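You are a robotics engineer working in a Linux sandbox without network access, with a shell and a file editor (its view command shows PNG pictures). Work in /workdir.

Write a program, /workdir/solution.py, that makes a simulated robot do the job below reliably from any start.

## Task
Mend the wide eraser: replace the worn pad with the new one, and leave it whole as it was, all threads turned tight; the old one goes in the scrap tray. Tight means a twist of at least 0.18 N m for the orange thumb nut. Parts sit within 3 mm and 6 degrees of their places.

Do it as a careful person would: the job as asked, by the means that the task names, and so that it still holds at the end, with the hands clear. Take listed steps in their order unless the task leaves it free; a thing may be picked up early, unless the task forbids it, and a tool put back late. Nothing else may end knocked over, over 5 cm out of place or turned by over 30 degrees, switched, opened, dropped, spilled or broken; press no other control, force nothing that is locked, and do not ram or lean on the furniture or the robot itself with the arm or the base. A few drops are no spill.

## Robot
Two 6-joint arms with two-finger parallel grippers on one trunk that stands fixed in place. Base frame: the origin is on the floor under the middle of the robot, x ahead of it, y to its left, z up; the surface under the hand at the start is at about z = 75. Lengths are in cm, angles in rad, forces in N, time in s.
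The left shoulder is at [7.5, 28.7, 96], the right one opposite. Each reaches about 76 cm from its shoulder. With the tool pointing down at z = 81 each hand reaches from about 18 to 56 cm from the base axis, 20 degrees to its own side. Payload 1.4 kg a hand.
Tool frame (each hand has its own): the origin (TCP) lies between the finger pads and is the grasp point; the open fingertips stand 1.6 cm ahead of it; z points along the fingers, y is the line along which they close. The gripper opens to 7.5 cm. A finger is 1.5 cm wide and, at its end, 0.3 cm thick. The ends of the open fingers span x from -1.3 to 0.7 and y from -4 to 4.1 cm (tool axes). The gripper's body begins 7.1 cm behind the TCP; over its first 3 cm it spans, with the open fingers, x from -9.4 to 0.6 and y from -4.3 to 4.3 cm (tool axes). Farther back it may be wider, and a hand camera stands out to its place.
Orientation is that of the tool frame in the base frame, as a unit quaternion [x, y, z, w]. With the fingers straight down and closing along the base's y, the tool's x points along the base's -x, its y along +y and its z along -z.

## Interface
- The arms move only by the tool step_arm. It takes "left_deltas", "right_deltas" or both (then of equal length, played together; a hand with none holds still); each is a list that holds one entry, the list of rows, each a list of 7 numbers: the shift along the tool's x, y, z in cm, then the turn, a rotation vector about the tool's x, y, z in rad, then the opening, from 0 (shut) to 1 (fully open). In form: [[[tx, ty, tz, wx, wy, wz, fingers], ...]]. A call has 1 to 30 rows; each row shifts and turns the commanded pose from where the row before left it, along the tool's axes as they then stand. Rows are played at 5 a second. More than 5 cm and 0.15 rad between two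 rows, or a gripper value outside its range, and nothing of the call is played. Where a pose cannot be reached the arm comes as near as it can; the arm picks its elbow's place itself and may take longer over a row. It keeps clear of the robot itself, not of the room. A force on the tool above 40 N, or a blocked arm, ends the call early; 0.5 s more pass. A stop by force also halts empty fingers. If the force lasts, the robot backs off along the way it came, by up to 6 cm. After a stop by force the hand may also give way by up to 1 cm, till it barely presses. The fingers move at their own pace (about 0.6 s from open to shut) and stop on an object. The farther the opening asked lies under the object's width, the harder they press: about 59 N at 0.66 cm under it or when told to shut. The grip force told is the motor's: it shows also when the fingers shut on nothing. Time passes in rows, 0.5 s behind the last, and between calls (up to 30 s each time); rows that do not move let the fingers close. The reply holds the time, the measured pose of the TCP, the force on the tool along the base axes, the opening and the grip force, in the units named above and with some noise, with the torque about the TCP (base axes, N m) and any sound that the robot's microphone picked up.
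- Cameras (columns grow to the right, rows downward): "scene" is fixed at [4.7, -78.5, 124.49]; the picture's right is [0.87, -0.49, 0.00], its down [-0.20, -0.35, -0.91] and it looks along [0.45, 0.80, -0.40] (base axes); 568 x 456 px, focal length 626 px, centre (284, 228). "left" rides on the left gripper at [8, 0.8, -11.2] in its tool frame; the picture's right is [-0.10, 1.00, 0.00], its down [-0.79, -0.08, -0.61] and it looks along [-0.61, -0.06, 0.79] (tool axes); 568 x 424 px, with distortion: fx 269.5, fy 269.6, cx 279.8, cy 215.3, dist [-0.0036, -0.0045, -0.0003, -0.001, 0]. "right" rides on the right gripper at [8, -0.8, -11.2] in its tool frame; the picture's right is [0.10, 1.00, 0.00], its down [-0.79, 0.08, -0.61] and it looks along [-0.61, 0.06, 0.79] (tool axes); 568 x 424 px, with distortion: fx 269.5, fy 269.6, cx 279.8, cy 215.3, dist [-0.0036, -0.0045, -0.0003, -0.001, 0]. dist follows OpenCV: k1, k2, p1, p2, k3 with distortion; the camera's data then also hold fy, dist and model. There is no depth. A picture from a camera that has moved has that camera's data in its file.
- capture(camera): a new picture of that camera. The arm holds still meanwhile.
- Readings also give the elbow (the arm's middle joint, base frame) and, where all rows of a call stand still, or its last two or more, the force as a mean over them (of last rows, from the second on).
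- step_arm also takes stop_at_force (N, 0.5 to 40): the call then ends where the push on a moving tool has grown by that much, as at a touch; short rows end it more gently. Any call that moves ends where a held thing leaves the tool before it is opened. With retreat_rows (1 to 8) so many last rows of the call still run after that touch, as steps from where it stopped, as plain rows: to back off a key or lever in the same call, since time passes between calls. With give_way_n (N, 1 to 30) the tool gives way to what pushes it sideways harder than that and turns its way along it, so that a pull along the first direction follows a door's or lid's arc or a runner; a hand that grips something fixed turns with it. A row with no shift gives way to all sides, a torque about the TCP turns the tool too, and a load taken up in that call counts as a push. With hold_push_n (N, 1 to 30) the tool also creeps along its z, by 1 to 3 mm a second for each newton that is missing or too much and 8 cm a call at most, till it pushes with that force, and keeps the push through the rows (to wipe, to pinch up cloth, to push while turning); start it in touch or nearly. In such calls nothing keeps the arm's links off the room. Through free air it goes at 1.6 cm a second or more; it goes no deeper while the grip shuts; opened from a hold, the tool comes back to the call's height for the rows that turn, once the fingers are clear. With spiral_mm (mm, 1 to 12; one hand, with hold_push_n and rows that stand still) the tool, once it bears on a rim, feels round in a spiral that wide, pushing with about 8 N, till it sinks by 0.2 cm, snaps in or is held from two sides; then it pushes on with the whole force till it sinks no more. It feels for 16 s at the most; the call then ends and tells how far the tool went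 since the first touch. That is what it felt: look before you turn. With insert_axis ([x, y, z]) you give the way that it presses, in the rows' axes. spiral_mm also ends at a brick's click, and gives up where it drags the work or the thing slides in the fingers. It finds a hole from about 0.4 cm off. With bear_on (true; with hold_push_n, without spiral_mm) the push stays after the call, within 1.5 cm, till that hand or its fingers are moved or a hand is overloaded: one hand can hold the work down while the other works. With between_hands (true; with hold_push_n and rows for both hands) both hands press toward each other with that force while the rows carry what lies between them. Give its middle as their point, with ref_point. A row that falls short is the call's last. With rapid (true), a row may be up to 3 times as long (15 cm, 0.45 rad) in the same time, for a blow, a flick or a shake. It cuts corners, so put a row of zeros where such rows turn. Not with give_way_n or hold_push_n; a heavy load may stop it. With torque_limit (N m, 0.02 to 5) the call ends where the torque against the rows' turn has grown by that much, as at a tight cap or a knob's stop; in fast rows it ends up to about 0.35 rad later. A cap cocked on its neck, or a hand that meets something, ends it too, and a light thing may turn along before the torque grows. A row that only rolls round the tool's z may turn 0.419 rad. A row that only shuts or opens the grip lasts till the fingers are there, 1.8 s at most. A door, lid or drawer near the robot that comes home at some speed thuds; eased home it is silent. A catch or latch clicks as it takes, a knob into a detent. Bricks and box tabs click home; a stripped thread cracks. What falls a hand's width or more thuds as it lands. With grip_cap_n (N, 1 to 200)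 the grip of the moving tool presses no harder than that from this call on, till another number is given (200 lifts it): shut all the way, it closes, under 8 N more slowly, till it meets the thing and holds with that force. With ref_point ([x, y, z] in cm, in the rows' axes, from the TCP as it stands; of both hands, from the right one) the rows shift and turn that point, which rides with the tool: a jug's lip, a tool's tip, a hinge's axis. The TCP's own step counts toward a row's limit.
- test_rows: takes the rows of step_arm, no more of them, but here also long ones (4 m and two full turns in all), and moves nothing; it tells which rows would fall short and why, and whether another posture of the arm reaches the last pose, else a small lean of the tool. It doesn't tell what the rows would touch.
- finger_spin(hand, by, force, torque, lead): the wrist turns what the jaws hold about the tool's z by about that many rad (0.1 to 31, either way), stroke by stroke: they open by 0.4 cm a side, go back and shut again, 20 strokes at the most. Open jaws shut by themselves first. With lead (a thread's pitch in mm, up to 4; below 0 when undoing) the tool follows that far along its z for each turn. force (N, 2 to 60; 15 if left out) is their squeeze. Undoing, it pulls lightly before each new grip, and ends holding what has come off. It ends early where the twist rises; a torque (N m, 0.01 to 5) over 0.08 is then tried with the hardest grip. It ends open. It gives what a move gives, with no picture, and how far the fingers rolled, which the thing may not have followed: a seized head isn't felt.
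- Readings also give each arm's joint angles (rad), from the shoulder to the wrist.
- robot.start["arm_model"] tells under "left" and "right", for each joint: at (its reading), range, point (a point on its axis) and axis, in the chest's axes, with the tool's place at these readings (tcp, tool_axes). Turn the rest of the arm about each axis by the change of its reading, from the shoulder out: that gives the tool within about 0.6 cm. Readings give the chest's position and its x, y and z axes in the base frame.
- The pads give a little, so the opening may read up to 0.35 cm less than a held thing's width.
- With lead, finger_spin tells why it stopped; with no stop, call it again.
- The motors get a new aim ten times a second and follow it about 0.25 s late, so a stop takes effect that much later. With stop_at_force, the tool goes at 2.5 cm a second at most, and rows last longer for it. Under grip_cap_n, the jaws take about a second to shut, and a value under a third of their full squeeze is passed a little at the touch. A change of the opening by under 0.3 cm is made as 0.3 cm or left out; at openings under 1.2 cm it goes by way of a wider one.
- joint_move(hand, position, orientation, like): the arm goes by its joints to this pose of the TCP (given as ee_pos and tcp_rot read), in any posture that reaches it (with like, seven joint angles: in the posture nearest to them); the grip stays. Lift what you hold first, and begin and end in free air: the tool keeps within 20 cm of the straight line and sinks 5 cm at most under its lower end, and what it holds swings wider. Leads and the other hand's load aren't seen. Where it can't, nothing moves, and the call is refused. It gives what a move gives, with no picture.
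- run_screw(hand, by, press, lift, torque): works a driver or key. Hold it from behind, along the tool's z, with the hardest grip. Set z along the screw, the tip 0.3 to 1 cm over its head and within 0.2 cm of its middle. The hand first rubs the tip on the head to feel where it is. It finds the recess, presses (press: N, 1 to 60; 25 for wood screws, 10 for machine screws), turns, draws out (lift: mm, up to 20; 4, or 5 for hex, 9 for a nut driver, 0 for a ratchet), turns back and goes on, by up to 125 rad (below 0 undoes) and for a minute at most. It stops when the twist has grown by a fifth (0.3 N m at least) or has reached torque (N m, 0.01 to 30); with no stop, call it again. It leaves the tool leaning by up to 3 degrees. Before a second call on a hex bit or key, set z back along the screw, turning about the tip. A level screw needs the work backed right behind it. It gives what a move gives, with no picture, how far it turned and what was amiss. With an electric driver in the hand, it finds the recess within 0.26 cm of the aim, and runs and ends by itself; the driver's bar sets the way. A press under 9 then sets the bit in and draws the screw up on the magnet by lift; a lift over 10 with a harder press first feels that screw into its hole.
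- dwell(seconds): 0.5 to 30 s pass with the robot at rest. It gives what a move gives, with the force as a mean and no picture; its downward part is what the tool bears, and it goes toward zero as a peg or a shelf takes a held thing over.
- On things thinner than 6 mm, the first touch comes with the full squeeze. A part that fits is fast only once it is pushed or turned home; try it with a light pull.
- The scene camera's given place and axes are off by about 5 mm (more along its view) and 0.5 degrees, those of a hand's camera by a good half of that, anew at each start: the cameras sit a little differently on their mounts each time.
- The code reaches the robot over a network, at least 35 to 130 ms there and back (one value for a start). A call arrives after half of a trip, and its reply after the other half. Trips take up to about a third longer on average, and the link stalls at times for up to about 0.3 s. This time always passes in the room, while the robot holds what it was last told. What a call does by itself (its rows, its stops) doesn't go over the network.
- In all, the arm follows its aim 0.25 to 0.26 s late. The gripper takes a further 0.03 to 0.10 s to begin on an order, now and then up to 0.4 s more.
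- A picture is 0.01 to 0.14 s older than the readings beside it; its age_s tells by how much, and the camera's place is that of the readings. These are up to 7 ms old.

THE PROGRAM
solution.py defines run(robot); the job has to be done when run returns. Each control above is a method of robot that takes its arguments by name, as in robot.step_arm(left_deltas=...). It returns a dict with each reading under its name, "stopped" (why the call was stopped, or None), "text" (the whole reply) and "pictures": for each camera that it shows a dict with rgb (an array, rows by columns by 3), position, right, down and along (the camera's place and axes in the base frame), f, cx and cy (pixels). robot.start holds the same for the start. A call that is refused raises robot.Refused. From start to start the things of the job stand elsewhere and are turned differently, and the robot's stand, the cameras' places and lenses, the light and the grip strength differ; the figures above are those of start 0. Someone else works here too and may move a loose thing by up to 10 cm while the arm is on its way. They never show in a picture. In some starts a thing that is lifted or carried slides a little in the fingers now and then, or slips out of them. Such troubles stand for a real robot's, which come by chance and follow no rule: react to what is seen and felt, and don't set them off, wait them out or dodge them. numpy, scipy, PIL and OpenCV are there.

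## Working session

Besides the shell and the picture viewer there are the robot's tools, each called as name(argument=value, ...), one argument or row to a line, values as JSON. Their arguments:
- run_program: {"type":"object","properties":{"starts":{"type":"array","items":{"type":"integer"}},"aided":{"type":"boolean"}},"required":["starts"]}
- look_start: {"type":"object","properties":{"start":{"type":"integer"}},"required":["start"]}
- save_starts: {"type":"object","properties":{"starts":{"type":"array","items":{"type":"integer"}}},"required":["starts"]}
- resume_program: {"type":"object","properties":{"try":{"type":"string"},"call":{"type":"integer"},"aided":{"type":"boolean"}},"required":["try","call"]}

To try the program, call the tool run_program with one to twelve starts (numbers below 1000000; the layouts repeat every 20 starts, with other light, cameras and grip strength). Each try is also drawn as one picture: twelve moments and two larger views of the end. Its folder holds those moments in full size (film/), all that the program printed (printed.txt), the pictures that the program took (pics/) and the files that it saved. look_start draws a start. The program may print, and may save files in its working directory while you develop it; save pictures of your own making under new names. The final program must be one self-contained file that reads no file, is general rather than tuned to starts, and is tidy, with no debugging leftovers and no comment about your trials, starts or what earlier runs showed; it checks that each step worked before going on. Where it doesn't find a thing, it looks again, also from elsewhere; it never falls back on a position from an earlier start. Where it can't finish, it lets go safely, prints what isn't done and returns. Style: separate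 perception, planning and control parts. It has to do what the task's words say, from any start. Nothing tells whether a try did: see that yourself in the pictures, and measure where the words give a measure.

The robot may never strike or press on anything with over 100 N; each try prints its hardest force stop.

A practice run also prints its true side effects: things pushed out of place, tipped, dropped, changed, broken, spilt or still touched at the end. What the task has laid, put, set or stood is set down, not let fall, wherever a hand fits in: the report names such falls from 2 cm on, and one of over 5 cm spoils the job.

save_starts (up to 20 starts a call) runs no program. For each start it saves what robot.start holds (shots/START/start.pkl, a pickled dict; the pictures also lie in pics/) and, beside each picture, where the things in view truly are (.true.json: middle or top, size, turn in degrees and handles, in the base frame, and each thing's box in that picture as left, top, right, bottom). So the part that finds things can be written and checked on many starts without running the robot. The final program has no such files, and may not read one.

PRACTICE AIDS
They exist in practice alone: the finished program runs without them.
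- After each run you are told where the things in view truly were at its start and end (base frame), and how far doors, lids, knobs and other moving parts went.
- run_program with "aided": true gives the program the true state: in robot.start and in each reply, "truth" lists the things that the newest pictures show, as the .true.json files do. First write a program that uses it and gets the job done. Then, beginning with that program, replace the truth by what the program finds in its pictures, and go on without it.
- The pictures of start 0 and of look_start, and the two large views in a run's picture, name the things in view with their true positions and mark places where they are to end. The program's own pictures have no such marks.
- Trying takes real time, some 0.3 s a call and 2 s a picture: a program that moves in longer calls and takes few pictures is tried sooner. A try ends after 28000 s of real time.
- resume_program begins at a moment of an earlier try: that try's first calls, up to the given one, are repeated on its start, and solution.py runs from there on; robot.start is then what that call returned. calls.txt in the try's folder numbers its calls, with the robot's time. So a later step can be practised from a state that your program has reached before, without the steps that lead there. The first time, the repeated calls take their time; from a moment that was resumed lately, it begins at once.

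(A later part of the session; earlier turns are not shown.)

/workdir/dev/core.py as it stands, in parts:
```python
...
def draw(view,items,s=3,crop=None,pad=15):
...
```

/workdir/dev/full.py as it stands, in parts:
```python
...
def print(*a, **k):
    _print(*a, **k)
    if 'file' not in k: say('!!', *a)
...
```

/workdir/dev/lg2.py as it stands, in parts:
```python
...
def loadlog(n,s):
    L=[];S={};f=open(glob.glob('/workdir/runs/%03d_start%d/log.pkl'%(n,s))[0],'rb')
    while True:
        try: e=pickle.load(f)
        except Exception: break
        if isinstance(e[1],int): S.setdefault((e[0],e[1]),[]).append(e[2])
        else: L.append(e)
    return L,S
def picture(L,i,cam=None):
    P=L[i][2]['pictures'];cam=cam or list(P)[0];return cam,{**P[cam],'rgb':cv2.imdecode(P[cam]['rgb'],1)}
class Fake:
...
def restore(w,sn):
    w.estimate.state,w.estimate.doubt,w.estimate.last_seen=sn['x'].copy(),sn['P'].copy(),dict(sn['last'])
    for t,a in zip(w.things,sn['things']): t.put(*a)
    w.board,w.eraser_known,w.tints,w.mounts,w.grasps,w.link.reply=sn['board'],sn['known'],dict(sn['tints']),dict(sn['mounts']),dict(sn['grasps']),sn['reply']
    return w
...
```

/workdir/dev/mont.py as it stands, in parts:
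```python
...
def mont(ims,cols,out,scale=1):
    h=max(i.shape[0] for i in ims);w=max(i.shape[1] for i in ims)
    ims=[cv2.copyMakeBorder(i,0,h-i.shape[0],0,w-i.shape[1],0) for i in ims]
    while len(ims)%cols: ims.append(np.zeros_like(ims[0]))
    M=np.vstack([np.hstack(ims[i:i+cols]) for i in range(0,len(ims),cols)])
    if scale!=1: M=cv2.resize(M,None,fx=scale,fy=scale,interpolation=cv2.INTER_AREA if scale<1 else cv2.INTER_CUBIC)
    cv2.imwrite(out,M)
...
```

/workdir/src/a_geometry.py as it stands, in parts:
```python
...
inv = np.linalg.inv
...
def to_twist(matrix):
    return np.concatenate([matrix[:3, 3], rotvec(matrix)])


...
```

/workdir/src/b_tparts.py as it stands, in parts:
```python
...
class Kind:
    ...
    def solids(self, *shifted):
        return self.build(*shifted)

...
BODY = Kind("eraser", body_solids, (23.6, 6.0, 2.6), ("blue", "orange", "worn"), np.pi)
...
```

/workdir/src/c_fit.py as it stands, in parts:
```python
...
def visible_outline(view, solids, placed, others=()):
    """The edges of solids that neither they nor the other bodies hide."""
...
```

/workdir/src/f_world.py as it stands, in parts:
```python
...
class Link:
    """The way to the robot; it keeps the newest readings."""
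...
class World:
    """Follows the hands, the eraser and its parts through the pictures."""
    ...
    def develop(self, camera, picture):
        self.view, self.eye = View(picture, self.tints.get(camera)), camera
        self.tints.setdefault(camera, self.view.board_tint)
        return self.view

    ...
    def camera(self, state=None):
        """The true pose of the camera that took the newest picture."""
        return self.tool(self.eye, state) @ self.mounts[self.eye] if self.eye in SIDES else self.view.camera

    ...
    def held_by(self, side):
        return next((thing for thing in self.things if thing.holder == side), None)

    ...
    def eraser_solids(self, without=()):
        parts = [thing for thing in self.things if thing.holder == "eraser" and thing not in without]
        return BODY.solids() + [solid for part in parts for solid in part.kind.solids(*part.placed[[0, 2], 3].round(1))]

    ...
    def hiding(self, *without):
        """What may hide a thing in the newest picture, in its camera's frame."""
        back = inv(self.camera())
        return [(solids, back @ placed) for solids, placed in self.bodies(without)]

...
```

```bash
cd /workdir/dev; cat lg.py core.py py; cat dry.py plan.py
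```

```text
from core import *
def loadrun(n,s): return pickle.load(open('/workdir/runs/%03d_start%d/log.pkl'%(n,s),'rb'))
def pic(L,i):
    (cam,P),=L[i][2]['pictures'].items();return cam,P
def sheet(L,idx,cols,scale=1,crop=None,out='/workdir/v/a.png'):
    ims=[]
    for i in idx:
        if L[i][0]!='capture': continue
        cam,P=pic(L,i);im=P['rgb'][:,:,::-1];im=cv2.convertScaleAbs(im,alpha=100/im.mean())
        if crop: im=im[crop[1]:crop[3],crop[0]:crop[2]]
        ims.append(lab(cv2.resize(im,None,fx=scale,fy=scale,interpolation=cv2.INTER_CUBIC),'%d %s'%(i,cam)))
    mont(ims,cols,out)
def jac(h,q):
    T=tool_at(h,q);J=[]
    for e in np.eye(6)*1e-5:
        N=tool_at(h,q+e);J.append([*(place_of(N)-place_of(T))/100,*rotvec(N[:3,:3]@T[:3,:3].T)])
    return np.array(J).T/1e-5
def scatter(sets,title='',w=420,h=320,line=False):
    im=np.full((h,w,3),255,np.uint8);a=np.vstack([s for s in sets if len(s)]);lo,hi=a.min(0),a.max(0);hi=hi+1e-9
    f=lambda p:(int(8+(p[0]-lo[0])/(hi[0]-lo[0])*(w-16)),int(h-8-(p[1]-lo[1])/(hi[1]-lo[1])*(h-36)))
    cv2.line(im,f((0,lo[1])),f((0,hi[1])),(200,200,200));cv2.line(im,f((lo[0],0)),f((hi[0],0)),(200,200,200))
    C=[(255,0,0),(0,150,0),(0,0,255),(0,160,200),(200,0,200),(200,200,0),(0,0,0),(120,120,120)]
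    for k,s in enumerate(sets):
        for i,p in enumerate(s):
            cv2.circle(im,f(p),1,C[k%8],-1)
            if line and i: cv2.line(im,f(s[i-1]),f(p),C[k%8])
    cv2.putText(im,'%s x %.3g..%.3g y %.3g..%.3g'%(title,lo[0],hi[0],lo[1],hi[1]),(3,14),0,.42,(0,0,0));return im
PAL=np.array([(90,130,60),(170,170,170),(200,60,160),(80,170,190),(255,80,0),(0,120,255),(0,230,230),(0,0,220),(0,0,0)],np.uint8)
import glob,pickle,sys,os,time
for _f in sorted(glob.glob('/workdir/src/[a-z]_*.py')): exec(compile(open(_f).read(),_f,'exec'),globals())
np.set_printoptions(precision=2,suppress=True,linewidth=170)
sys.path.insert(0,'/workdir/dev')
from mont import mont,lab
def load(n): return pickle.load(open(glob.glob('/workdir/runs/%03d_*'%n)[0]+'/log.pkl','rb'))
def read_tool(r,h): return pose(r[h+'_ee_pos'],Rotation.from_quat(r[h+'_tcp_rot']).as_matrix())
def draw(view,items,s=3,crop=None,pad=15):
    im=cv2.convertScaleAbs(view.rgb[:,:,::-1],alpha=110/view.rgb.mean());im=cv2.resize(im,None,fx=s,fy=s,interpolation=cv2.INTER_CUBIC)
    allp=[]
    for o,placed in items:
        if not len(o.points): continue
        px=o.in_picture(view,placed)[0];a=agreement(view,o,placed);allp.append(px)
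        for p,v in zip(px,a):
            q=np.round((p+.5)*s-.5).astype(int);im[max(q[1],0):q[1]+2,max(q[0],0):q[0]+2]=(0,255,0) if v>.45 else (255,0,255)
    if crop=='auto' and allp:
        a=np.vstack(allp);crop=[*np.maximum(a.min(0)-pad,0).astype(int),*(a.max(0)+pad).astype(int)]
    if crop is not None and crop!='auto': im=im[int(crop[1]*s):int(crop[3]*s),int(crop[0]*s):int(crop[2]*s)]
    return im
#!/bin/bash
PYTHONPATH=$PYTHONPATH:/workdir/dev OMP_NUM_THREADS=1 OPENBLAS_NUM_THREADS=1 exec python3 "$@"
from plan import *
class Dry:
    class Refused(Exception): pass
    def __init__(s,start):
        s.start=start;s.T={h:read_tool(start,h) for h in SIDES};s.op={h:7.5 for h in SIDES};s.t=0;s.n=0;s.pics=0;s.job=None
    def reply(s):
        r=dict(stopped=None,text='',t=s.t)
        for h in SIDES: r[h+'_ee_pos']=place_of(s.T[h]);r[h+'_tcp_rot']=Rotation.from_matrix(s.T[h][:3,:3]).as_quat();r[h+'_opening']=s.op[h]
        return r
    def step_arm(s,rapid=False,grip_cap_n=None,**k):
        (key,(rows,)),=k.items();h=key.split('_')[0];assert 1<=len(rows)<=30;s.n+=1;s.t+=.6+.2*len(rows)
        for r in rows:
            m=3 if rapid else 1;assert norm(r[:3])<=5*m and norm(r[3:6])<=.15*m and 0<=r[6]<=1,r
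            s.T[h]=s.T[h]@from_twist(np.array(r[:6]));w=s.job.world
            q=joints_for(h,s.T[h]);assert joint_slack(q[0])>-.03 and q[1]>-.3,(h,q)
            near=[t for t in w.things if t.holder and t.kind.across and norm(place_of(w.pose_of(t))+Z*.5-place_of(s.T[h]@PINCH))<4.5]
            t=w.held_by(h) or min(near,key=lambda t:norm(place_of(w.pose_of(t))+Z*(t.kind.tip_height+.5)-place_of(s.T[h]@PINCH)),default=None)
            s.op[h]=max(7.5*r[6],t.kind.width_in(inv(w.pose_of(t))@s.T[h])-.1 if t else 0)
        return s.reply()
    def test_rows(s,**k):
        (key,(rows,)),=k.items();assert len(rows)<=30;a=np.array(rows);assert norm(a[:,:3],axis=1).sum()<400 and norm(a[:,3:6],axis=1).sum()<12.5;s.n+=1
        return dict(text='every row is in reach')
def look(w,c): w.eye=c;w.eraser_in_view=True;w.link.robot.pics+=1
World.look=look;World.follow=lambda w,t:True;World.map_board=lambda w:None;World.offset_from_seat=lambda w,t:np.eye(4)
Spanner.tighten=lambda s,p,o=Spanner.tighten:(o(s,p),.3)[1]
_tp=Spanner.turn_pressed
def tp(s,a,b,p):
    _tp(s,a,b,p);s.acc=getattr(s,'acc',0)+a-b;return -(.1+max(0,s.acc-6)*.6)
Spanner.turn_pressed=tp
for n in map(int,sys.argv[1:]):
    w=truthworld(n);r=Dry(w.link.robot.start);t0=time.time();j=Job(r);r.job=j;w.link=j.world.link;j.world.__dict__.update(w.__dict__);j.run();print(n,'t %.0f calls %d pics %d cpu %.0f'%(r.t,r.n,r.pics,time.time()-t0),flush=True)
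from core import *
import pickle,json
class R: pass
def truthworld(s):
    r=R();r.start=pickle.load(open('/workdir/shots/%d/start.pkl'%s,'rb'));w=World(Link(r));T={}
    for f in glob.glob('/workdir/shots/%d/pics/*.true.json'%s):
        d=json.load(open(f))
        for t in (d if isinstance(d,list) else d['things']):
            if 'centre' in t: T[t['name']]=t
    P=lambda n:flat(*T[n]['centre'][:2],BOARD_Z,np.radians(T[n]['yaw']))
    w.estimate.state[:]=0;w.estimate.set_eraser(P('wide eraser body'),.1,.01);w.eraser_known=True
    w.board=P('mending board');w.tray.put('board',P('scrap tray'));w.new_pad.put('board',P('new pad'));return w
if __name__=='__main__':
  for s in map(int,sys.argv[1:]):
    w=truthworld(s);pl=Planner(w);t0=time.time();out=[]
    pl.reserve_for(w.frame);out.append('res%d'%len(pl.reserved))
    def d(m): return '%s%.2f'%(m.side[0].upper(),np.arccos(-m.grip[2,2]))
    def bring(t,gf,tag):
        for _ in range(3):
            g=gf(t);ms=pl.moves(t,g)
            if ms: out.append(tag+d(ms[0]));return ms[0]
            ms=pl.moves(t,pl.relay_goals(t,g))
            if not ms: break
            out.append('relay'+d(ms[0]));t.put('board',ms[0].goal)
        out.append(tag+'NONE!!')
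    def park(t,tag):
        m=bring(t,pl.parking_goals,tag)
        if m: t.put('board',m.goal)
    for n,wa in zip(w.nuts,w.washers):
        sw=pl.sweeps(n);out.append('[%s %.2f %.1f]'%(sw[0].side[0],sw[0].tilt,sw[0].high-sw[0].low) if sw else '[NONE!!]');n.placed=raised(n.placed,.6);park(n,'n');park(wa,'w')
    park(w.frame,'f');m=bring(w.worn_pad,lambda _:pl.tray_goals(),'o')
    if m: w.worn_pad.put('board',m.goal)
    for t,tag in((w.new_pad,'p'),(w.frame,'f'),(w.washers[1],'w'),(w.nuts[1],'n'),(w.washers[0],'w'),(w.nuts[0],'n')):
        bring(t,pl.seat_goals,tag);t.seated()
    print(s,' '.join(out),'%.0fs'%(time.time()-t0),flush=True)
```

```bash
cd /workdir/runs/016_start0; sed -n 158,372p log.txt | cut -c1-230
```

```text
== #238 t399 put the worn pad in the scrap tray
 pick worn pad right tilt 0.00 hd 0.07 goal [ 44.18 -30.    76.3 ]
  #242 t403 look right True E 47.79 -3.91 -82.4 true ([47.7, -3.9], -82.0) 0.63/557 cpu 0.0
  #244 t406 look right True E 47.78 -3.92 -82.4 true ([47.7, -3.9], -82.0) 0.58/384 cpu 0.1
  #246 t408 look right True E 47.79 -3.92 -82.4 true ([47.7, -3.9], -82.0) 0.57/405 cpu 0.2
  #248 t410 look right True E 47.77 -3.92 -82.4 true ([47.7, -3.9], -82.0) 0.61/397 cpu 0.2
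  #250 t412 look right True E 47.74 -3.93 -82.4 true ([47.6, -3.9], -82.0) 0.66/196 cpu 0.2
     held right est [47.82 -4.09] rel [0.17 0.06 2.42] yaw -0.0 tilt 7.4 true [47.7, -3.8] yaw -82.0 tilt 0 z 2.4 rel [-0.09  0.11]
   #251 crept miss [-0.1  -0.03 -0.24] F [3.0, 1.7, 0.2]
  #252 t415 look right True E 47.75 -3.84 -82.3 true ([47.6, -3.9], -82.0) 0.67/282 cpu 0.3
     held right est [47.66 -3.79] rel [-0.07 -0.07  4.3 ] yaw -0.3 tilt 1.3 true [47.5, -3.9] yaw -82.0 tilt 0 z 4.3 rel [-0.01 -0.1 ]
 picked o 3.75 right est [47.66 -3.79] rel [-0.07 -0.07  4.3 ] yaw -0.3 tilt 1.3 true [47.5, -3.9] yaw -82.0 tilt 0 z 4.3 rel [-0.01 -0.1 ]
  #254 t422 look right True E 47.78 -3.83 -82.3 true ([47.6, -3.9], -82.0) 0.76/243 cpu 0.0
     held right est [ 44.03 -29.94] rel [25.37 -7.22  4.82] yaw -93.7 tilt 0.4 true [44.1, -30.0] yaw -176.0 tilt 1 z 4.7 rel [25.36 -7.1 ]
   follow scrap tray False 0.25/287 0.15/314 0.11/276 | board est [ 44.18 -30.  ] rel [25.45 -7.09  0.  ] yaw 176.4 tilt 0.0 true [44.2, -29.8] yaw -85.0 tilt 0 z 0.0 rel [25.17 -6.97]
!! While trying to put the worn pad in the scrap tray: the scrap tray is not where it was.
 find scrap tray
  #257 t426 look right True E 47.78 -3.87 -82.3 true ([47.6, -3.9], -82.0) 0.79/270 cpu 0.2
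     held right est [ 43.77 -29.82] rel [25.17 -7.47  8.66] yaw -97.9 tilt 1.1 true [43.8, -29.8] yaw -180.0 tilt 0 z 8.6 rel [25.12 -7.37]
   follow scrap tray False 0.79/270 0.56/305 0.20/284 | None est [ 44.18 -30.  ] rel [25.41 -7.09  0.  ] yaw 176.4 tilt 0.0 true [44.2, -29.8] yaw -85.0 tilt 0 z 0.0 rel [25.17 -6.97]
  #260 t430 look right True E 47.79 -3.89 -82.3 true ([47.6, -3.9], -82.0) 0.79/83 cpu 0.2
     held right est [ 44.06 -29.82] rel [25.2  -7.19  8.69] yaw -143.6 tilt 1.4 true [44.0, -29.8] yaw 135.0 tilt 1 z 8.6 rel [25.15 -7.17]
   follow scrap tray True 0.79/83 0.61/273 0.42/270 | board est [ 44.06 -29.86] rel [25.23 -7.19  0.  ] yaw 176.3 tilt 0.0 true [44.2, -29.8] yaw -85.0 tilt 0 z 0.0 rel [25.17 -6.97]
  #264 t435 look right True E 47.77 -3.86 -82.2 true ([47.6, -3.9], -82.0) 0.73/242 cpu 0.0
     held right est [ 44.13 -29.98] rel [25.38 -7.15  5.03] yaw -94.1 tilt 0.5 true [44.1, -30.0] yaw -176.0 tilt 1 z 5.0 rel [25.36 -7.1 ]
   follow scrap tray True 0.73/242 0.56/322 | board est [ 44.31 -29.86] rel [25.29 -6.95  0.  ] yaw 176.5 tilt 0.0 true [44.2, -29.8] yaw -85.0 tilt 0 z 0.0 rel [25.17 -6.97]
   #265 crept miss [ 0.14 -0.    0.73] F [-0.2, 0.5, 3.8]
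  #268 t442 look right True E 47.77 -3.84 -82.2 true ([47.6, -3.9], -82.0) 0.73/227 cpu 0.0
   follow worn pad True 0.73/227 0.77/96 | board est [ 44.41 -29.89] rel [25.36 -6.89  0.4 ] yaw -93.9 tilt 0.0 true [44.4, -29.8] yaw -175.0 tilt 0 z 0.4 rel [25.2  -6.77]
 put board est [ 44.41 -29.89] rel [25.36 -6.89  0.4 ] yaw -93.9 tilt 0.0 true [44.4, -29.8] yaw -175.0 tilt 0 z 0.4 rel [25.2  -6.77]
== #268 t442 seat the new pad
 pick new pad left tilt 0.33 hd -1.43 goal [47.78 -3.83 78.1 ]
  #273 t449 look left False E 47.78 -3.83 -82.2 true ([47.6, -3.9], -82.0) 0.00/0 cpu 0.0
   follow new pad True 0.00/0 0.83/89 | board est [39.44 27.62] rel [-32.31  -3.95   0.  ] yaw 118.0 tilt 0.0 true [39.1, 27.4] yaw 36.0 tilt 0 z 0.0 rel [-32.18  -4.06]
  #275 t452 look left False E 47.77 -3.85 -82.1 true ([47.6, -3.9], -82.0) 0.00/0 cpu 0.0
   follow new pad True 0.00/0 0.73/92 | board est [39.42 27.6 ] rel [-32.3   -3.98   0.  ] yaw 118.1 tilt 0.0 true [39.1, 27.4] yaw 36.0 tilt 0 z 0.0 rel [-32.18  -4.06]
  #277 t454 look left False E 47.77 -3.85 -82.2 true ([47.6, -3.9], -82.0) 0.00/0 cpu 0.0
   follow new pad True 0.00/0 0.74/91 | board est [39.42 27.49] rel [-32.17  -3.99   0.  ] yaw 117.6 tilt 0.0 true [39.1, 27.4] yaw 36.0 tilt 0 z 0.0 rel [-32.18  -4.06]
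  #279 t455 look left False E 47.77 -3.84 -82.1 true ([47.6, -3.9], -82.0) 0.00/0 cpu 0.0
   follow new pad True 0.00/0 0.72/91 | board est [39.41 27.49] rel [-32.17  -4.01   0.  ] yaw 117.6 tilt 0.0 true [39.1, 27.4] yaw 36.0 tilt 0 z 0.0 rel [-32.18  -4.06]
  #281 t458 look left False E 47.77 -3.84 -82.1 true ([47.6, -3.9], -82.0) 0.00/0 cpu 0.0
     held left est [39.41 27.58] rel [-32.27  -3.99   0.03] yaw 117.9 tilt 0.9 true [39.1, 27.5] yaw 36.0 tilt 0 z 0.0 rel [-32.28  -4.05]
   #282 crept miss [-0.19 -0.   -0.29] F [0.9, -0.1, 0.3]
  #283 t460 look left False E 47.77 -3.84 -82.1 true ([47.6, -3.9], -82.0) 0.00/0 cpu 0.0
     held left est [39.21 27.59] rel [-32.3   -4.19   1.24] yaw 117.8 tilt 0.7 true [38.9, 27.5] yaw 36.0 tilt 0 z 1.2 rel [-32.31  -4.25]
 picked o 3.75 left est [39.21 27.59] rel [-32.3   -4.19   1.24] yaw 117.8 tilt 0.7 true [38.9, 27.5] yaw 36.0 tilt 0 z 1.2 rel [-32.31  -4.25]
  #286 t468 look left True E 47.81 -3.92 -82.0 true ([47.6, -3.9], -82.0) 0.64/216 cpu 0.1
     held left est [47.61 -3.77] rel [-0.18 -0.17  6.45] yaw -0.1 tilt 0.5 true [47.4, -3.7] yaw -82.0 tilt 2 z 6.4 rel [-0.23 -0.17]
  #288 t470 look left True E 47.81 -3.96 -82.1 true ([47.6, -3.9], -82.0) 0.67/186 cpu 0.1
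     held left est [47.91 -3.95] rel [-0.    0.1   6.81] yaw -0.1 tilt 0.4 true [47.7, -3.8] yaw -82.0 tilt 1 z 6.7 rel [-0.09  0.11]
  #290 t472 look left True E 47.81 -3.96 -82.1 true ([47.6, -3.9], -82.0) 0.70/184 cpu 0.0
     held left est [47.8  -3.94] rel [-0.02  0.    6.48] yaw -0.0 tilt 0.3 true [47.6, -3.8] yaw -82.0 tilt 1 z 6.4 rel [-0.1   0.01]
  #292 t475 look left True E 47.78 -4.00 -82.1 true ([47.6, -3.9], -82.0) 0.67/209 cpu 0.0
     held left est [47.79 -3.87] rel [-0.13  0.02  3.43] yaw 0.0 tilt 0.1 true [47.6, -3.8] yaw -82.0 tilt 1 z 3.3 rel [-0.1   0.01]
  #294 t476 look left True E 47.79 -3.98 -82.1 true ([47.6, -3.9], -82.0) 0.70/214 cpu 0.0
     held left est [47.84 -4.07] rel [0.09 0.04 2.96] yaw 0.1 tilt 0.2 true [47.6, -3.9] yaw -82.0 tilt 1 z 2.9 rel [0. 0.]
  #296 t478 look left True E 47.83 -3.94 -82.1 true ([47.6, -3.9], -82.0) 0.70/203 cpu 0.2
     held left est [47.72 -3.91] rel [-0.05 -0.11  2.97] yaw -0.0 tilt 5.2 true [47.5, -3.9] yaw -82.0 tilt 1 z 2.9 rel [-0.01 -0.1 ]
   #297 crept miss [-0.01 -0.05  0.61] F [-2.7, 2.8, 2.4]
  #298 t480 look left True E 47.84 -3.93 -82.1 true ([47.6, -3.9], -82.0) 0.66/206 cpu 0.1
     held left est [47.87 -3.97] rel [0.04 0.02 2.83] yaw 0.2 tilt 6.4 true [47.6, -3.8] yaw -82.0 tilt 4 z 2.2 rel [-0.1   0.01]
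   #299 crept miss [-0.01  0.06 -0.26] F [-1.6, 1.2, -0.6]
  #300 t482 look left True E 47.85 -3.97 -82.0 true ([47.6, -3.9], -82.0) 0.65/205 cpu 0.1
     held left est [47.86 -3.85] rel [-0.12  0.02  3.22] yaw -0.0 tilt 6.8 true [47.5, -3.8] yaw -82.0 tilt 4 z 2.5 rel [-0.11 -0.09]
  #302 t484 look left True E 47.80 -4.04 -82.1 true ([47.6, -3.9], -82.0) 0.74/219 cpu 0.0
     held left est [47.96 -4.04] rel [0.03 0.15 3.12] yaw 0.1 tilt 1.5 true [47.8, -4.0] yaw -81.0 tilt 2 z 2.6 rel [0.13 0.18]
  #304 t486 look left True E 47.84 -4.02 -82.0 true ([47.6, -3.9], -82.0) 0.71/208 cpu 0.1
     held left est [47.89 -3.78] rel [-0.24  0.09  2.62] yaw -0.1 tilt 0.4 true [47.6, -4.0] yaw -82.0 tilt 1 z 2.3 rel [ 0.1  -0.01]
  #306 t488 look left True E 47.81 -3.98 -82.0 true ([47.6, -3.9], -82.0) 0.64/199 cpu 0.2
     held left est [47.72 -4.11] rel [ 0.12 -0.11  3.24] yaw 0.1 tilt 3.2 true [47.5, -4.3] yaw -81.0 tilt 1 z 3.0 rel [ 0.38 -0.15]
   #307 crept miss [ 0.07 -0.21  1.15] F [-2.7, 2.2, 2.7]
  #308 t490 look left True E 47.85 -4.02 -82.0 true ([47.6, -3.9], -82.0) 0.68/203 cpu 0.1
     held left est [47.93 -4.26] rel [0.25 0.04 2.89] yaw -0.0 tilt 0.6 true [47.6, -4.4] yaw -82.0 tilt 2 z 2.4 rel [ 0.5  -0.07]
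   #309 crept miss [-0.04 -0.11  0.18] F [1.3, -1.4, -0.7]
  #310 t492 look left True E 47.80 -4.13 -82.1 true ([47.6, -3.9], -82.0) 0.67/198 cpu 0.1
     held left est [47.86 -4.45] rel [0.33 0.01 3.38] yaw 0.2 tilt 0.4 true [47.6, -4.4] yaw -82.0 tilt 2 z 3.0 rel [ 0.5  -0.07]
  #312 t494 look left True E 47.87 -4.04 -82.1 true ([47.6, -3.9], -82.0) 0.62/195 cpu 0.1
     held left est [47.82 -4.19] rel [ 0.14 -0.07  3.79] yaw -0.3 tilt 0.2 true [47.4, -4.4] yaw -82.0 tilt 2 z 3.4 rel [ 0.47 -0.27]
  #314 t496 look left True E 47.86 -4.05 -82.0 true ([47.6, -3.9], -82.0) 0.64/199 cpu 0.0
     held left est [47.86 -4.09] rel [ 0.04 -0.    3.31] yaw -0.0 tilt 0.1 true [47.5, -4.2] yaw -82.0 tilt 2 z 2.8 rel [ 0.28 -0.14]
  #316 t497 look left True E 47.87 -4.04 -82.0 true ([47.6, -3.9], -82.0) 0.66/199 cpu 0.0
     held left est [47.86 -3.88] rel [-0.16  0.02  3.06] yaw -0.2 tilt 0.6 true [47.5, -4.0] yaw -82.0 tilt 3 z 2.5 rel [ 0.09 -0.11]
   #317 crept miss [0.05 0.16 0.9 ] F [1.5, -0.6, 3.6]
  #318 t500 look left True E 47.81 -4.06 -82.0 true ([47.6, -3.9], -82.0) 0.70/219 cpu 0.1
     held left est [47.88 -3.88] rel [-0.17  0.1   2.64] yaw 0.1 tilt 0.6 true [47.6, -3.9] yaw -82.0 tilt 2 z 2.2 rel [0. 0.]
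   #319 crept miss [-0.07  0.16 -0.47] F [0.6, -0.6, -0.1]
  #320 t501 look left True E 47.84 -4.03 -81.8 true ([47.6, -3.9], -82.0) 0.67/212 cpu 0.1
     held left est [47.84 -3.52] rel [-0.5   0.07  2.8 ] yaw -0.1 tilt 1.4 true [47.5, -3.8] yaw -82.0 tilt 2 z 2.4 rel [-0.11 -0.09]
  #322 t503 look left True E 47.82 -4.02 -81.9 true ([47.6, -3.9], -82.0) 0.69/205 cpu 0.0
     held left est [47.9  -4.09] rel [0.08 0.07 3.27] yaw 0.3 tilt 1.0 true [47.6, -4.2] yaw -81.0 tilt 1 z 2.8 rel [ 0.3  -0.04]
  #324 t505 look left True E 47.87 -4.00 -81.8 true ([47.6, -3.9], -82.0) 0.68/209 cpu 0.0
     held left est [47.95 -4.  ] rel [0.01 0.08 2.99] yaw 0.0 tilt 0.2 true [47.5, -4.1] yaw -82.0 tilt 1 z 2.5 rel [ 0.18 -0.13]
  #326 t507 look left True E 47.83 -4.00 -81.8 true ([47.6, -3.9], -82.0) 0.67/204 cpu 0.0
     held left est [47.89 -4.05] rel [0.06 0.05 3.23] yaw 0.0 tilt 0.7 true [47.6, -4.1] yaw -82.0 tilt 1 z 2.7 rel [ 0.2  -0.03]
   #327 crept miss [ 0.1  -0.12  1.16] F [1.3, -0.2, 4.6]
  #328 t509 look left True E 47.85 -4.01 -81.8 true ([47.6, -3.9], -82.0) 0.69/214 cpu 0.1
     held left est [48.06 -4.12] rel [0.14 0.19 2.87] yaw -0.1 tilt 0.2 true [47.7, -4.1] yaw -82.0 tilt 1 z 2.5 rel [0.21 0.07]
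   #329 crept miss [-0.14 -0.06 -0.18] F [-3.4, 2.4, -1.2]
  #330 t511 look left True E 47.76 -4.12 -81.9 true ([47.6, -3.9], -82.0) 0.69/216 cpu 0.2
     held left est [47.98 -4.42] rel [0.34 0.18 3.11] yaw 0.0 tilt 1.3 true [47.7, -4.1] yaw -82.0 tilt 1 z 2.8 rel [0.21 0.07]
  #332 t513 look left True E 47.76 -4.11 -81.9 true ([47.6, -3.9], -82.0) 0.69/201 cpu 0.2
     held left est [47.67 -3.66] rel [-0.46 -0.03  3.26] yaw 0.0 tilt 1.9 true [47.4, -3.8] yaw -81.0 tilt 0 z 2.5 rel [-0.13 -0.18]
  #334 t515 look left True E 47.76 -4.08 -81.9 true ([47.6, -3.9], -82.0) 0.67/200 cpu 0.0
     held left est [47.73 -3.98] rel [-0.1  -0.02  3.42] yaw 0.0 tilt 1.1 true [47.4, -4.3] yaw -81.0 tilt 2 z 2.8 rel [ 0.37 -0.25]
  #336 t517 look left True E 47.78 -4.09 -81.9 true ([47.6, -3.9], -82.0) 0.68/215 cpu 0.1
     held left est [47.74 -4.15] rel [ 0.05 -0.05  3.39] yaw 0.1 tilt 1.2 true [47.4, -4.4] yaw -81.0 tilt 3 z 2.6 rel [ 0.47 -0.27]
   #337 crept miss [ 0.03 -0.08  1.52] F [1.1, 0.6, 4.1]
  #338 t519 look left True E 47.75 -4.09 -81.8 true ([47.6, -3.9], -82.0) 0.66/195 cpu 0.1
     held left est [47.72 -4.2 ] rel [ 0.11 -0.05  3.26] yaw -0.1 tilt 0.4 true [47.4, -4.4] yaw -81.0 tilt 1 z 2.6 rel [ 0.47 -0.27]
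   #339 crept miss [-0.04 -0.   -0.06] F [1.6, -1.4, -0.1]
  #340 t521 look left True E 47.77 -4.10 -81.9 true ([47.6, -3.9], -82.0) 0.67/192 cpu 0.2
     held left est [47.66 -3.98] rel [-0.14 -0.09  3.45] yaw -0.0 tilt 0.8 true [47.3, -4.4] yaw -81.0 tilt 1 z 2.6 rel [ 0.45 -0.37]
  #342 t523 look left True E 47.78 -4.09 -81.8 true ([47.6, -3.9], -82.0) 0.70/195 cpu 0.2
     held left est [47.83 -4.39] rel [0.3  0.   3.14] yaw 0.0 tilt 4.6 true [47.5, -4.8] yaw -81.0 tilt 0 z 2.6 rel [ 0.88 -0.22]
  #344 t525 look left True E 47.78 -4.10 -81.9 true ([47.6, -3.9], -82.0) 0.69/200 cpu 0.0
     held left est [47.91 -4.51] rel [0.43 0.06 3.  ] yaw -0.1 tilt 0.5 true [47.6, -4.7] yaw -82.0 tilt 4 z 2.4 rel [ 0.79 -0.11]
  #346 t527 look left True E 47.84 -4.06 -81.8 true ([47.6, -3.9], -82.0) 0.65/194 cpu 0.1
     held left est [47.87 -4.17] rel [0.11 0.02 3.2 ] yaw -0.3 tilt 0.3 true [47.5, -4.6] yaw -82.0 tilt 4 z 2.5 rel [ 0.68 -0.2 ]
   #347 crept miss [-0.   -0.07  1.17] F [-2.7, 3.2, 3.6]
  #348 t529 look left True E 47.72 -4.12 -81.9 true ([47.6, -3.9], -82.0) 0.67/203 cpu 0.1
     held left est [47.87 -4.47] rel [0.37 0.1  2.8 ] yaw -0.1 tilt 0.4 true [47.6, -4.7] yaw -82.0 tilt 4 z 2.3 rel [ 0.79 -0.11]
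   #349 crept miss [-0.11  0.12 -0.29] F [-0.3, 2.4, -0.9]
  #350 t531 look left True E 47.76 -4.16 -81.9 true ([47.5, -3.9], -82.0) 0.65/197 cpu 0.1
     held left est [47.77 -4.26] rel [0.1  0.   3.21] yaw -0.2 tilt 0.2 true [47.5, -4.5] yaw -82.0 tilt 4 z 2.5 rel [ 0.59 -0.08]
  #352 t533 look left True E 47.79 -4.11 -81.8 true ([47.5, -3.9], -82.0) 0.64/197 cpu 0.0
     held left est [47.77 -4.01] rel [-0.1   0.    3.25] yaw -0.2 tilt 0.9 true [47.4, -4.4] yaw -82.0 tilt 4 z 2.5 rel [ 0.48 -0.17]
  #354 t534 look left True E 47.77 -4.14 -81.8 true ([47.5, -3.9], -82.0) 0.63/198 cpu 0.0
     held left est [47.74 -3.87] rel [-0.28  0.01  3.17] yaw 0.0 tilt 0.9 true [47.4, -4.2] yaw -81.0 tilt 3 z 2.5 rel [ 0.28 -0.14]
   #355 crept miss [ 0.12 -0.02  1.12] F [-0.4, -0.1, 3.2]
  #356 t537 look left True E 47.74 -4.10 -81.9 true ([47.5, -3.9], -82.0) 0.68/211 cpu 0.1
     held left est [47.84 -3.98] rel [-0.11  0.12  2.61] yaw 0.3 tilt 1.2 true [47.6, -4.3] yaw -81.0 tilt 5 z 2.3 rel [0.41 0.04]
   #357 crept miss [-0.06  0.17 -0.35] F [-0.1, 1.2, 0.5]
  #358 t539 look left True E 47.77 -4.09 -81.7 true ([47.5, -3.9], -82.0) 0.64/200 cpu 0.2
     held left est [47.82 -3.56] rel [-0.52  0.12  3.49] yaw 0.1 tilt 0.4 true [47.4, -4.2] yaw -81.0 tilt 4 z 2.6 rel [ 0.28 -0.14]
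  #360 t541 look left True E 47.75 -4.17 -81.8 true ([47.5, -3.9], -82.0) 0.68/192 cpu 0.2
     held left est [48.02 -3.97] rel [-0.16  0.3   3.31] yaw 0.4 tilt 2.1 true [47.7, -4.5] yaw -81.0 tilt 4 z 2.3 rel [0.62 0.11]
  #362 t542 look left True E 47.73 -4.16 -81.9 true ([47.5, -3.9], -82.0) 0.71/195 cpu 0.0
     held left est [48.01 -4.03] rel [-0.09  0.29  3.33] yaw 0.1 tilt 1.1 true [47.7, -4.7] yaw -81.0 tilt 1 z 2.5 rel [0.82 0.09]
  #364 t544 look left True E 47.72 -4.16 -81.9 true ([47.5, -3.9], -82.0) 0.71/192 cpu 0.1
     held left est [47.98 -4.19] rel [0.06 0.26 3.34] yaw 0.2 tilt 0.8 true [47.6, -4.8] yaw -81.0 tilt 2 z 2.4 rel [ 0.91 -0.03]
   #365 crept miss [0.13 0.03 1.59] F [2.4, -1.2, 5.8]
  #366 t547 look left True E 47.74 -4.24 -82.0 true ([47.5, -3.9], -82.0) 0.71/195 cpu 0.1
     held left est [48.02 -4.26] rel [0.06 0.28 3.34] yaw 0.3 tilt 0.7 true [47.7, -4.8] yaw -81.0 tilt 2 z 2.4 rel [0.92 0.07]
   #367 crept miss [ 0.02  0.02 -0.01] F [1.3, -0.7, 3.2]
  #368 t548 look left True E 47.76 -4.23 -81.9 true ([47.5, -3.9], -82.0) 0.71/195 cpu 0.1
     held left est [48.01 -4.35] rel [0.15 0.23 3.21] yaw 0.5 tilt 0.5 true [47.7, -4.8] yaw -81.0 tilt 2 z 2.4 rel [0.92 0.07]
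  #370 t550 look left True E 47.75 -4.23 -81.9 true ([47.5, -3.9], -82.0) 0.70/188 cpu 0.0
     held left est [47.98 -4.39] rel [0.19 0.21 3.2 ] yaw 0.1 tilt 1.3 true [47.7, -4.8] yaw -81.0 tilt 4 z 2.4 rel [0.92 0.07]
  #372 t552 look left True E 47.69 -4.21 -81.9 true ([47.5, -3.9], -82.0) 0.70/201 cpu 0.2
     held left est [47.85 -4.38] rel [0.19 0.14 3.18] yaw -0.1 tilt 4.8 true [47.5, -4.8] yaw -81.0 tilt 3 z 2.4 rel [ 0.89 -0.13]
  #374 t554 look left True E 47.69 -4.15 -81.9 true ([47.4, -3.9], -82.0) 0.67/213 cpu 0.2
     held left est [47.26 -4.17] rel [-0.04 -0.43  3.42] yaw -0.0 tilt 0.9 true [46.9, -4.7] yaw -81.0 tilt 2 z 2.6 rel [ 0.72 -0.61]
   #375 crept miss [-0.24 -0.11  1.58] F [0.2, 0.0, 7.7]
  #376 t556 look left True E 47.70 -4.10 -81.8 true ([47.4, -3.9], -82.0) 0.72/204 cpu 0.3
     held left est [47.29 -4.17] rel [ 0.01 -0.42  3.35] yaw -0.1 tilt 3.5 true [46.9, -4.7] yaw -81.0 tilt 2 z 2.6 rel [ 0.72 -0.61]
   #377 crept miss [-0.05 -0.07  0.03] F [1.9, -2.3, 3.2]
  #378 t558 look left True E 47.66 -4.19 -81.8 true ([47.4, -3.9], -82.0) 0.70/203 cpu 0.1
     held left est [47.24 -4.23] rel [-0.02 -0.42  3.42] yaw -0.1 tilt 3.3 true [46.9, -4.7] yaw -81.0 tilt 2 z 2.6 rel [ 0.72 -0.61]
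  #380 t560 look left True E 47.68 -4.14 -81.8 true ([47.4, -3.9], -82.0) 0.60/200 cpu 0.3
     held left est [47.29 -4.18] rel [-0.01 -0.39  3.31] yaw -0.1 tilt 1.2 true [46.9, -4.8] yaw -81.0 tilt 1 z 2.5 rel [ 0.82 -0.62]
  #382 t562 look left True E 47.65 -4.17 -81.8 true ([47.4, -3.9], -82.0) 0.62/186 cpu 0.2
     held left est [47.28 -4.37] rel [ 0.14 -0.4   3.26] yaw 0.1 tilt 0.7 true [46.9, -4.7] yaw -81.0 tilt 2 z 2.5 rel [ 0.72 -0.61]
  #384 t564 look left True E 47.68 -4.15 -81.7 true ([47.4, -3.9], -82.0) 0.61/186 cpu 0.3
     held left est [47.32 -4.28] rel [ 0.07 -0.38  3.27] yaw 0.1 tilt 0.8 true [46.9, -4.8] yaw -81.0 tilt 2 z 2.5 rel [ 0.82 -0.62]
   #385 crept miss [-0.2  -0.06  1.42] F [1.1, -1.1, 8.0]
  #386 t567 look left True E 47.69 -4.16 -81.8 true ([47.4, -3.9], -82.0) 0.62/180 cpu 0.2
     held left est [47.36 -4.4 ] rel [ 0.19 -0.37  3.21] yaw 0.2 tilt 0.4 true [47.0, -4.8] yaw -81.0 tilt 2 z 2.5 rel [ 0.84 -0.52]
   #387 crept miss [-0.01  0.02 -0.12] F [-0.6, 0.3, 1.6]
  #388 t569 look left True E 47.68 -4.16 -81.7 true ([47.4, -3.9], -82.0) 0.62/183 cpu 0.2
     held left est [47.35 -4.36] rel [ 0.15 -0.36  3.27] yaw 0.1 tilt 0.4 true [47.0, -4.8] yaw -81.0 tilt 2 z 2.5 rel [ 0.84 -0.52]
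  #390 t571 look left True E 47.76 -4.09 -81.7 true ([47.4, -3.9], -82.0) 0.59/187 cpu 0.3
     held left est [47.47 -4.27] rel [ 0.14 -0.32  3.21] yaw -0.0 tilt 0.4 true [47.0, -4.8] yaw -81.0 tilt 2 z 2.5 rel [ 0.84 -0.52]
  #392 t573 look left True E 47.81 -4.05 -81.6 true ([47.4, -3.9], -82.0) 0.68/196 cpu 0.2
     held left est [47.69 -3.73] rel [-0.34 -0.07  3.39] yaw -0.6 tilt 1.8 true [47.2, -4.7] yaw -82.0 tilt 3 z 2.4 rel [ 0.76 -0.31]
  #394 t575 look left True E 47.84 -4.06 -81.6 true ([47.5, -3.9], -82.0) 0.63/196 cpu 0.0
     held left est [47.72 -3.7 ] rel [-0.38 -0.06  3.42] yaw -0.0 tilt 1.0 true [47.2, -4.7] yaw -81.0 tilt 4 z 2.4 rel [ 0.75 -0.41]
   #395 crept miss [-0.16  0.12  1.46] F [-1.0, -0.2, 10.6]
  #396 t577 look left True E 47.84 -4.03 -81.6 true ([47.5, -4.0], -82.0) 0.69/190 cpu 0.1
     held left est [47.76 -3.83] rel [-0.21 -0.05  3.26] yaw 0.3 tilt 0.7 true [47.3, -4.7] yaw -81.0 tilt 3 z 2.4 rel [ 0.67 -0.3 ]
   #397 crept miss [ 0.17 -0.06 -0.06] F [-0.9, 0.6, 2.2]
  #398 t579 look left True E 47.92 -4.08 -81.5 true ([47.5, -4.0], -82.0) 0.69/186 cpu 0.3
     held left est [47.92 -3.38] rel [-0.69  0.1   3.47] yaw 0.0 tilt 3.3 true [47.4, -4.8] yaw -81.0 tilt 3 z 2.4 rel [ 0.78 -0.21]
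!! While trying to seat the new pad: the new pad did not go into its seat.
  #402 t584 look left True E 47.75 -4.24 -81.4 true ([47.5, -4.0], -82.0) 0.59/246 cpu 0.4
     held left est [34.17 -4.57] rel [ -1.7  -13.48   1.79] yaw 0.5 tilt 7.6 true [33.9, -5.9] yaw -81.0 tilt 11 z 0.4 rel [ -0.01 -13.73]
   #403 crept miss [ 2.96 -1.22  2.11] F [3.9, 1.8, 9.3]
  #406 t591 look left True E 47.80 -4.26 -81.4 true ([47.5, -4.0], -82.0) 0.60/231 cpu 0.1
   follow new pad False 0.20/76 0.20/91 0.26/85 | board est [33.58 -4.71] rel [ -1.68 -14.12   0.  ] yaw 0.4 tilt 0.0 true [31.4, -5.2] yaw -78.0 tilt 25 z 0.0 rel [ -1.05 -16.11]
 put None est [33.58 -4.71] rel [ -1.68 -14.12   0.  ] yaw 0.4 tilt 0.0 true [31.4, -5.2] yaw -78.0 tilt 25 z 0.0 rel [ -1.05 -16.11]
 find new pad
  #410 t600 look right True E 47.72 -4.19 -81.5 true ([47.5, -4.0], -82.0) 0.73/354 cpu 0.1
   follow new pad False 0.37/102 0.35/64 0.37/56 | None est [33.58 -4.71] rel [ -1.57 -14.06   0.  ] yaw 0.5 tilt 0.0 true [32.1, -5.6] yaw -73.0 tilt 0 z 0.8 rel [ -0.56 -15.47]
  #414 t609 look left True E 47.74 -4.13 -81.6 true ([47.5, -4.0], -82.0) 0.72/300 cpu 0.0
   follow new pad False 0.44/59 0.59/37 0.53/37 | None est [33.58 -4.71] rel [ -1.49 -14.09   0.  ] yaw 0.6 tilt 0.0 true [32.1, -5.6] yaw -73.0 tilt 0 z 0.8 rel [ -0.56 -15.47]
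  #417 t613 look left True E 47.77 -4.09 -81.6 true ([47.5, -4.0], -82.0) 0.83/417 cpu 0.0
   follow new pad False 0.33/101 0.57/114 0.46/115 | None est [33.58 -4.71] rel [ -1.45 -14.13   0.  ] yaw 0.7 tilt 0.0 true [32.1, -5.6] yaw -73.0 tilt 0 z 0.8 rel [ -0.56 -15.47]
  #420 t617 look left True E 47.79 -4.06 -81.7 true ([47.5, -4.0], -82.0) 0.85/522 cpu 0.0
   follow new pad False 0.30/70 0.21/112 0.31/84 | None est [33.58 -4.71] rel [ -1.41 -14.16   0.  ] yaw 0.7 tilt 0.0 true [32.1, -5.6] yaw -73.0 tilt 0 z 0.8 rel [ -0.56 -15.47]
  #424 t625 look right True E 47.79 -4.05 -81.8 true ([47.5, -4.0], -82.0) 0.77/366 cpu 0.0
   follow new pad False 0.52/99 0.36/112 0.38/113 | None est [33.58 -4.71] rel [ -1.38 -14.16   0.  ] yaw 0.8 tilt 0.0 true [32.1, -5.6] yaw -73.0 tilt 0 z 0.8 rel [ -0.56 -15.47]
  #427 t629 look right True E 47.78 -4.09 -81.8 true ([47.5, -4.0], -82.0) 0.82/568 cpu 0.0
   follow new pad False 0.41/90 0.46/66 0.50/74 | None est [33.58 -4.71] rel [ -1.41 -14.14   0.  ] yaw 0.8 tilt 0.0 true [32.1, -5.6] yaw -73.0 tilt 0 z 0.8 rel [ -0.56 -15.47]
  #431 t636 look left True E 47.76 -4.08 -81.8 true ([47.5, -4.0], -82.0) 0.85/429 cpu 0.0
   follow new pad False 0.27/91 0.53/76 0.44/68 | None est [33.58 -4.71] rel [ -1.4  -14.12   0.  ] yaw 0.8 tilt 0.0 true [32.1, -5.6] yaw -73.0 tilt 0 z 0.8 rel [ -0.56 -15.47]
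  #434 t639 look left True E 47.75 -4.05 -81.8 true ([47.5, -4.0], -82.0) 0.85/217 cpu 0.0
   follow new pad False 0.85/217 0.23/64 0.19/84 | None est [33.58 -4.71] rel [ -1.37 -14.12   0.  ] yaw 0.8 tilt 0.0 true [32.1, -5.6] yaw -73.0 tilt 0 z 0.8 rel [ -0.56 -15.47]
  #438 t646 look right True E 47.74 -4.03 -81.8 true ([47.5, -4.0], -82.0) 0.78/462 cpu 0.0
   follow new pad False 0.33/105 0.45/54 0.45/69 | None est [33.58 -4.71] rel [ -1.35 -14.11   0.  ] yaw 0.8 tilt 0.0 true [32.1, -5.6] yaw -73.0 tilt 0 z 0.8 rel [ -0.56 -15.47]
  #441 t649 look right True E 47.75 -4.04 -81.8 true ([47.5, -4.0], -82.0) 0.78/224 cpu 0.0
   follow new pad False 0.78/224 0.09/81 0.12/81 | None est [33.58 -4.71] rel [ -1.36 -14.11   0.  ] yaw 0.8 tilt 0.0 true [32.1, -5.6] yaw -73.0 tilt 0 z 0.8 rel [ -0.56 -15.47]
  #444 t654 look right True E 47.74 -4.02 -81.8 true ([47.5, -4.0], -82.0) 0.70/528 cpu 0.0
   follow new pad False 0.46/111 0.44/34 0.43/35 | None est [33.58 -4.71] rel [ -1.33 -14.11   0.  ] yaw 0.8 tilt 0.0 true [32.1, -5.6] yaw -73.0 tilt 0 z 0.8 rel [ -0.56 -15.47]
  #448 t663 look left True E 47.76 -4.04 -81.8 true ([47.5, -4.0], -82.0) 0.75/527 cpu 0.0
   follow new pad False 0.36/85 0.46/49 0.55/44 | None est [33.58 -4.71] rel [ -1.37 -14.12   0.  ] yaw 0.8 tilt 0.0 true [32.1, -5.6] yaw -73.0 tilt 0 z 0.8 rel [ -0.56 -15.47]
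!! While trying to seat the new pad: the new pad is nowhere to be seen.
```

```bash
cd /workdir/dev; cat > hv.py <<'E'
from lg2 import *
n,s=int(sys.argv[1]),int(sys.argv[2]);idx=list(map(int,sys.argv[3:]))
L,S=loadlog(n,s);w=World(Link(Fake(L)));ims=[]
for i in idx:
    restore(w,S[('after',i)][0]);cam,P=picture(L,i);w.develop(cam,P);t=w.held_by(cam)
    items=[]
    if t is not None:
        pl=inv(w.mounts[cam])@t.placed;items.append((visible_outline(w.view,t.kind.solids(),pl,w.hiding(t)),pl))
    pe=inv(w.camera())@w.eraser;items.append((visible_outline(w.view,w.eraser_solids(),pe,w.hiding(BODY)),pe))
    ims.append(lab(draw(w.view,items,3,crop=(190,110,380,290)),str(i)))
    print(i,L[i][2][cam+'_opening'],L[i][2][cam+'_gripper_force'],to_twist(t.placed) if t else None)
mont(ims,3,'/workdir/v/a.png')
E
./py hv.py 16 0 283 292 294 296 298 300 302 318 340
```

```text
Traceback (most recent call last):
  File "/workdir/dev/hv.py", line 11, in <module>
    print(i,L[i][2][cam+'_opening'],L[i][2][cam+'_gripper_force'],to_twist(t.placed) if t else None)
            ~~~~~~~^^^^^^^^^^^^^^^^
KeyError: 'left_opening'
```

View /workdir/v/a.png

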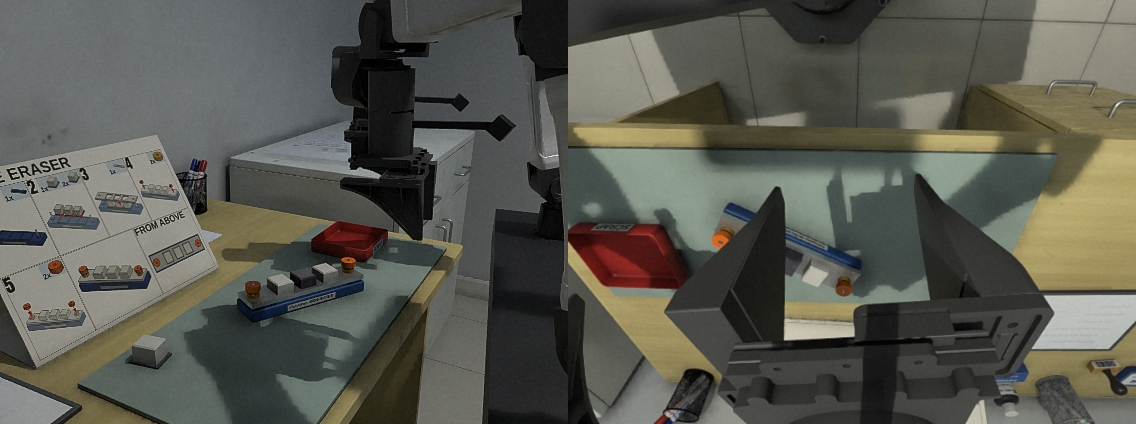

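```bash
cd /workdir/dev; sed -i "s/L\[i\]\[2\]\[cam+'_opening'\],L\[i\]\[2\]\[cam+'_gripper_force'\]/w.link.read(cam,'opening'),w.link.read(cam,'gripper_force')/" hv.py; ./py hv.py 16 0 283 292 294 296 298 300 302 318 340
```

```text
283 3.75 14.8 [ 0.81  0.    2.63  0.   -2.83  0.  ]
292 3.75 14.7 [ 0.95  0.02  2.54  0.   -2.82  0.  ]
294 3.75 14.6 [ 0.86  0.03  2.62  0.   -2.82  0.  ]
296 3.75 14.5 [ 0.9   0.01  2.56  0.   -2.74  0.  ]
298 3.75 14.7 [ 0.75  0.05  2.16  0.   -2.85  0.  ]
300 3.75 15.2 [ 0.77  0.06  2.06  0.   -2.86  0.  ]
302 3.75 14.6 [ 0.83  0.02  2.21  0.   -2.83  0.  ]
318 3.75 14.4 [ 0.98  0.07  2.16  0.   -2.78  0.01]
340 3.75 14.5 [ 1.19  0.2   1.63  0.01 -2.83  0.01]
```

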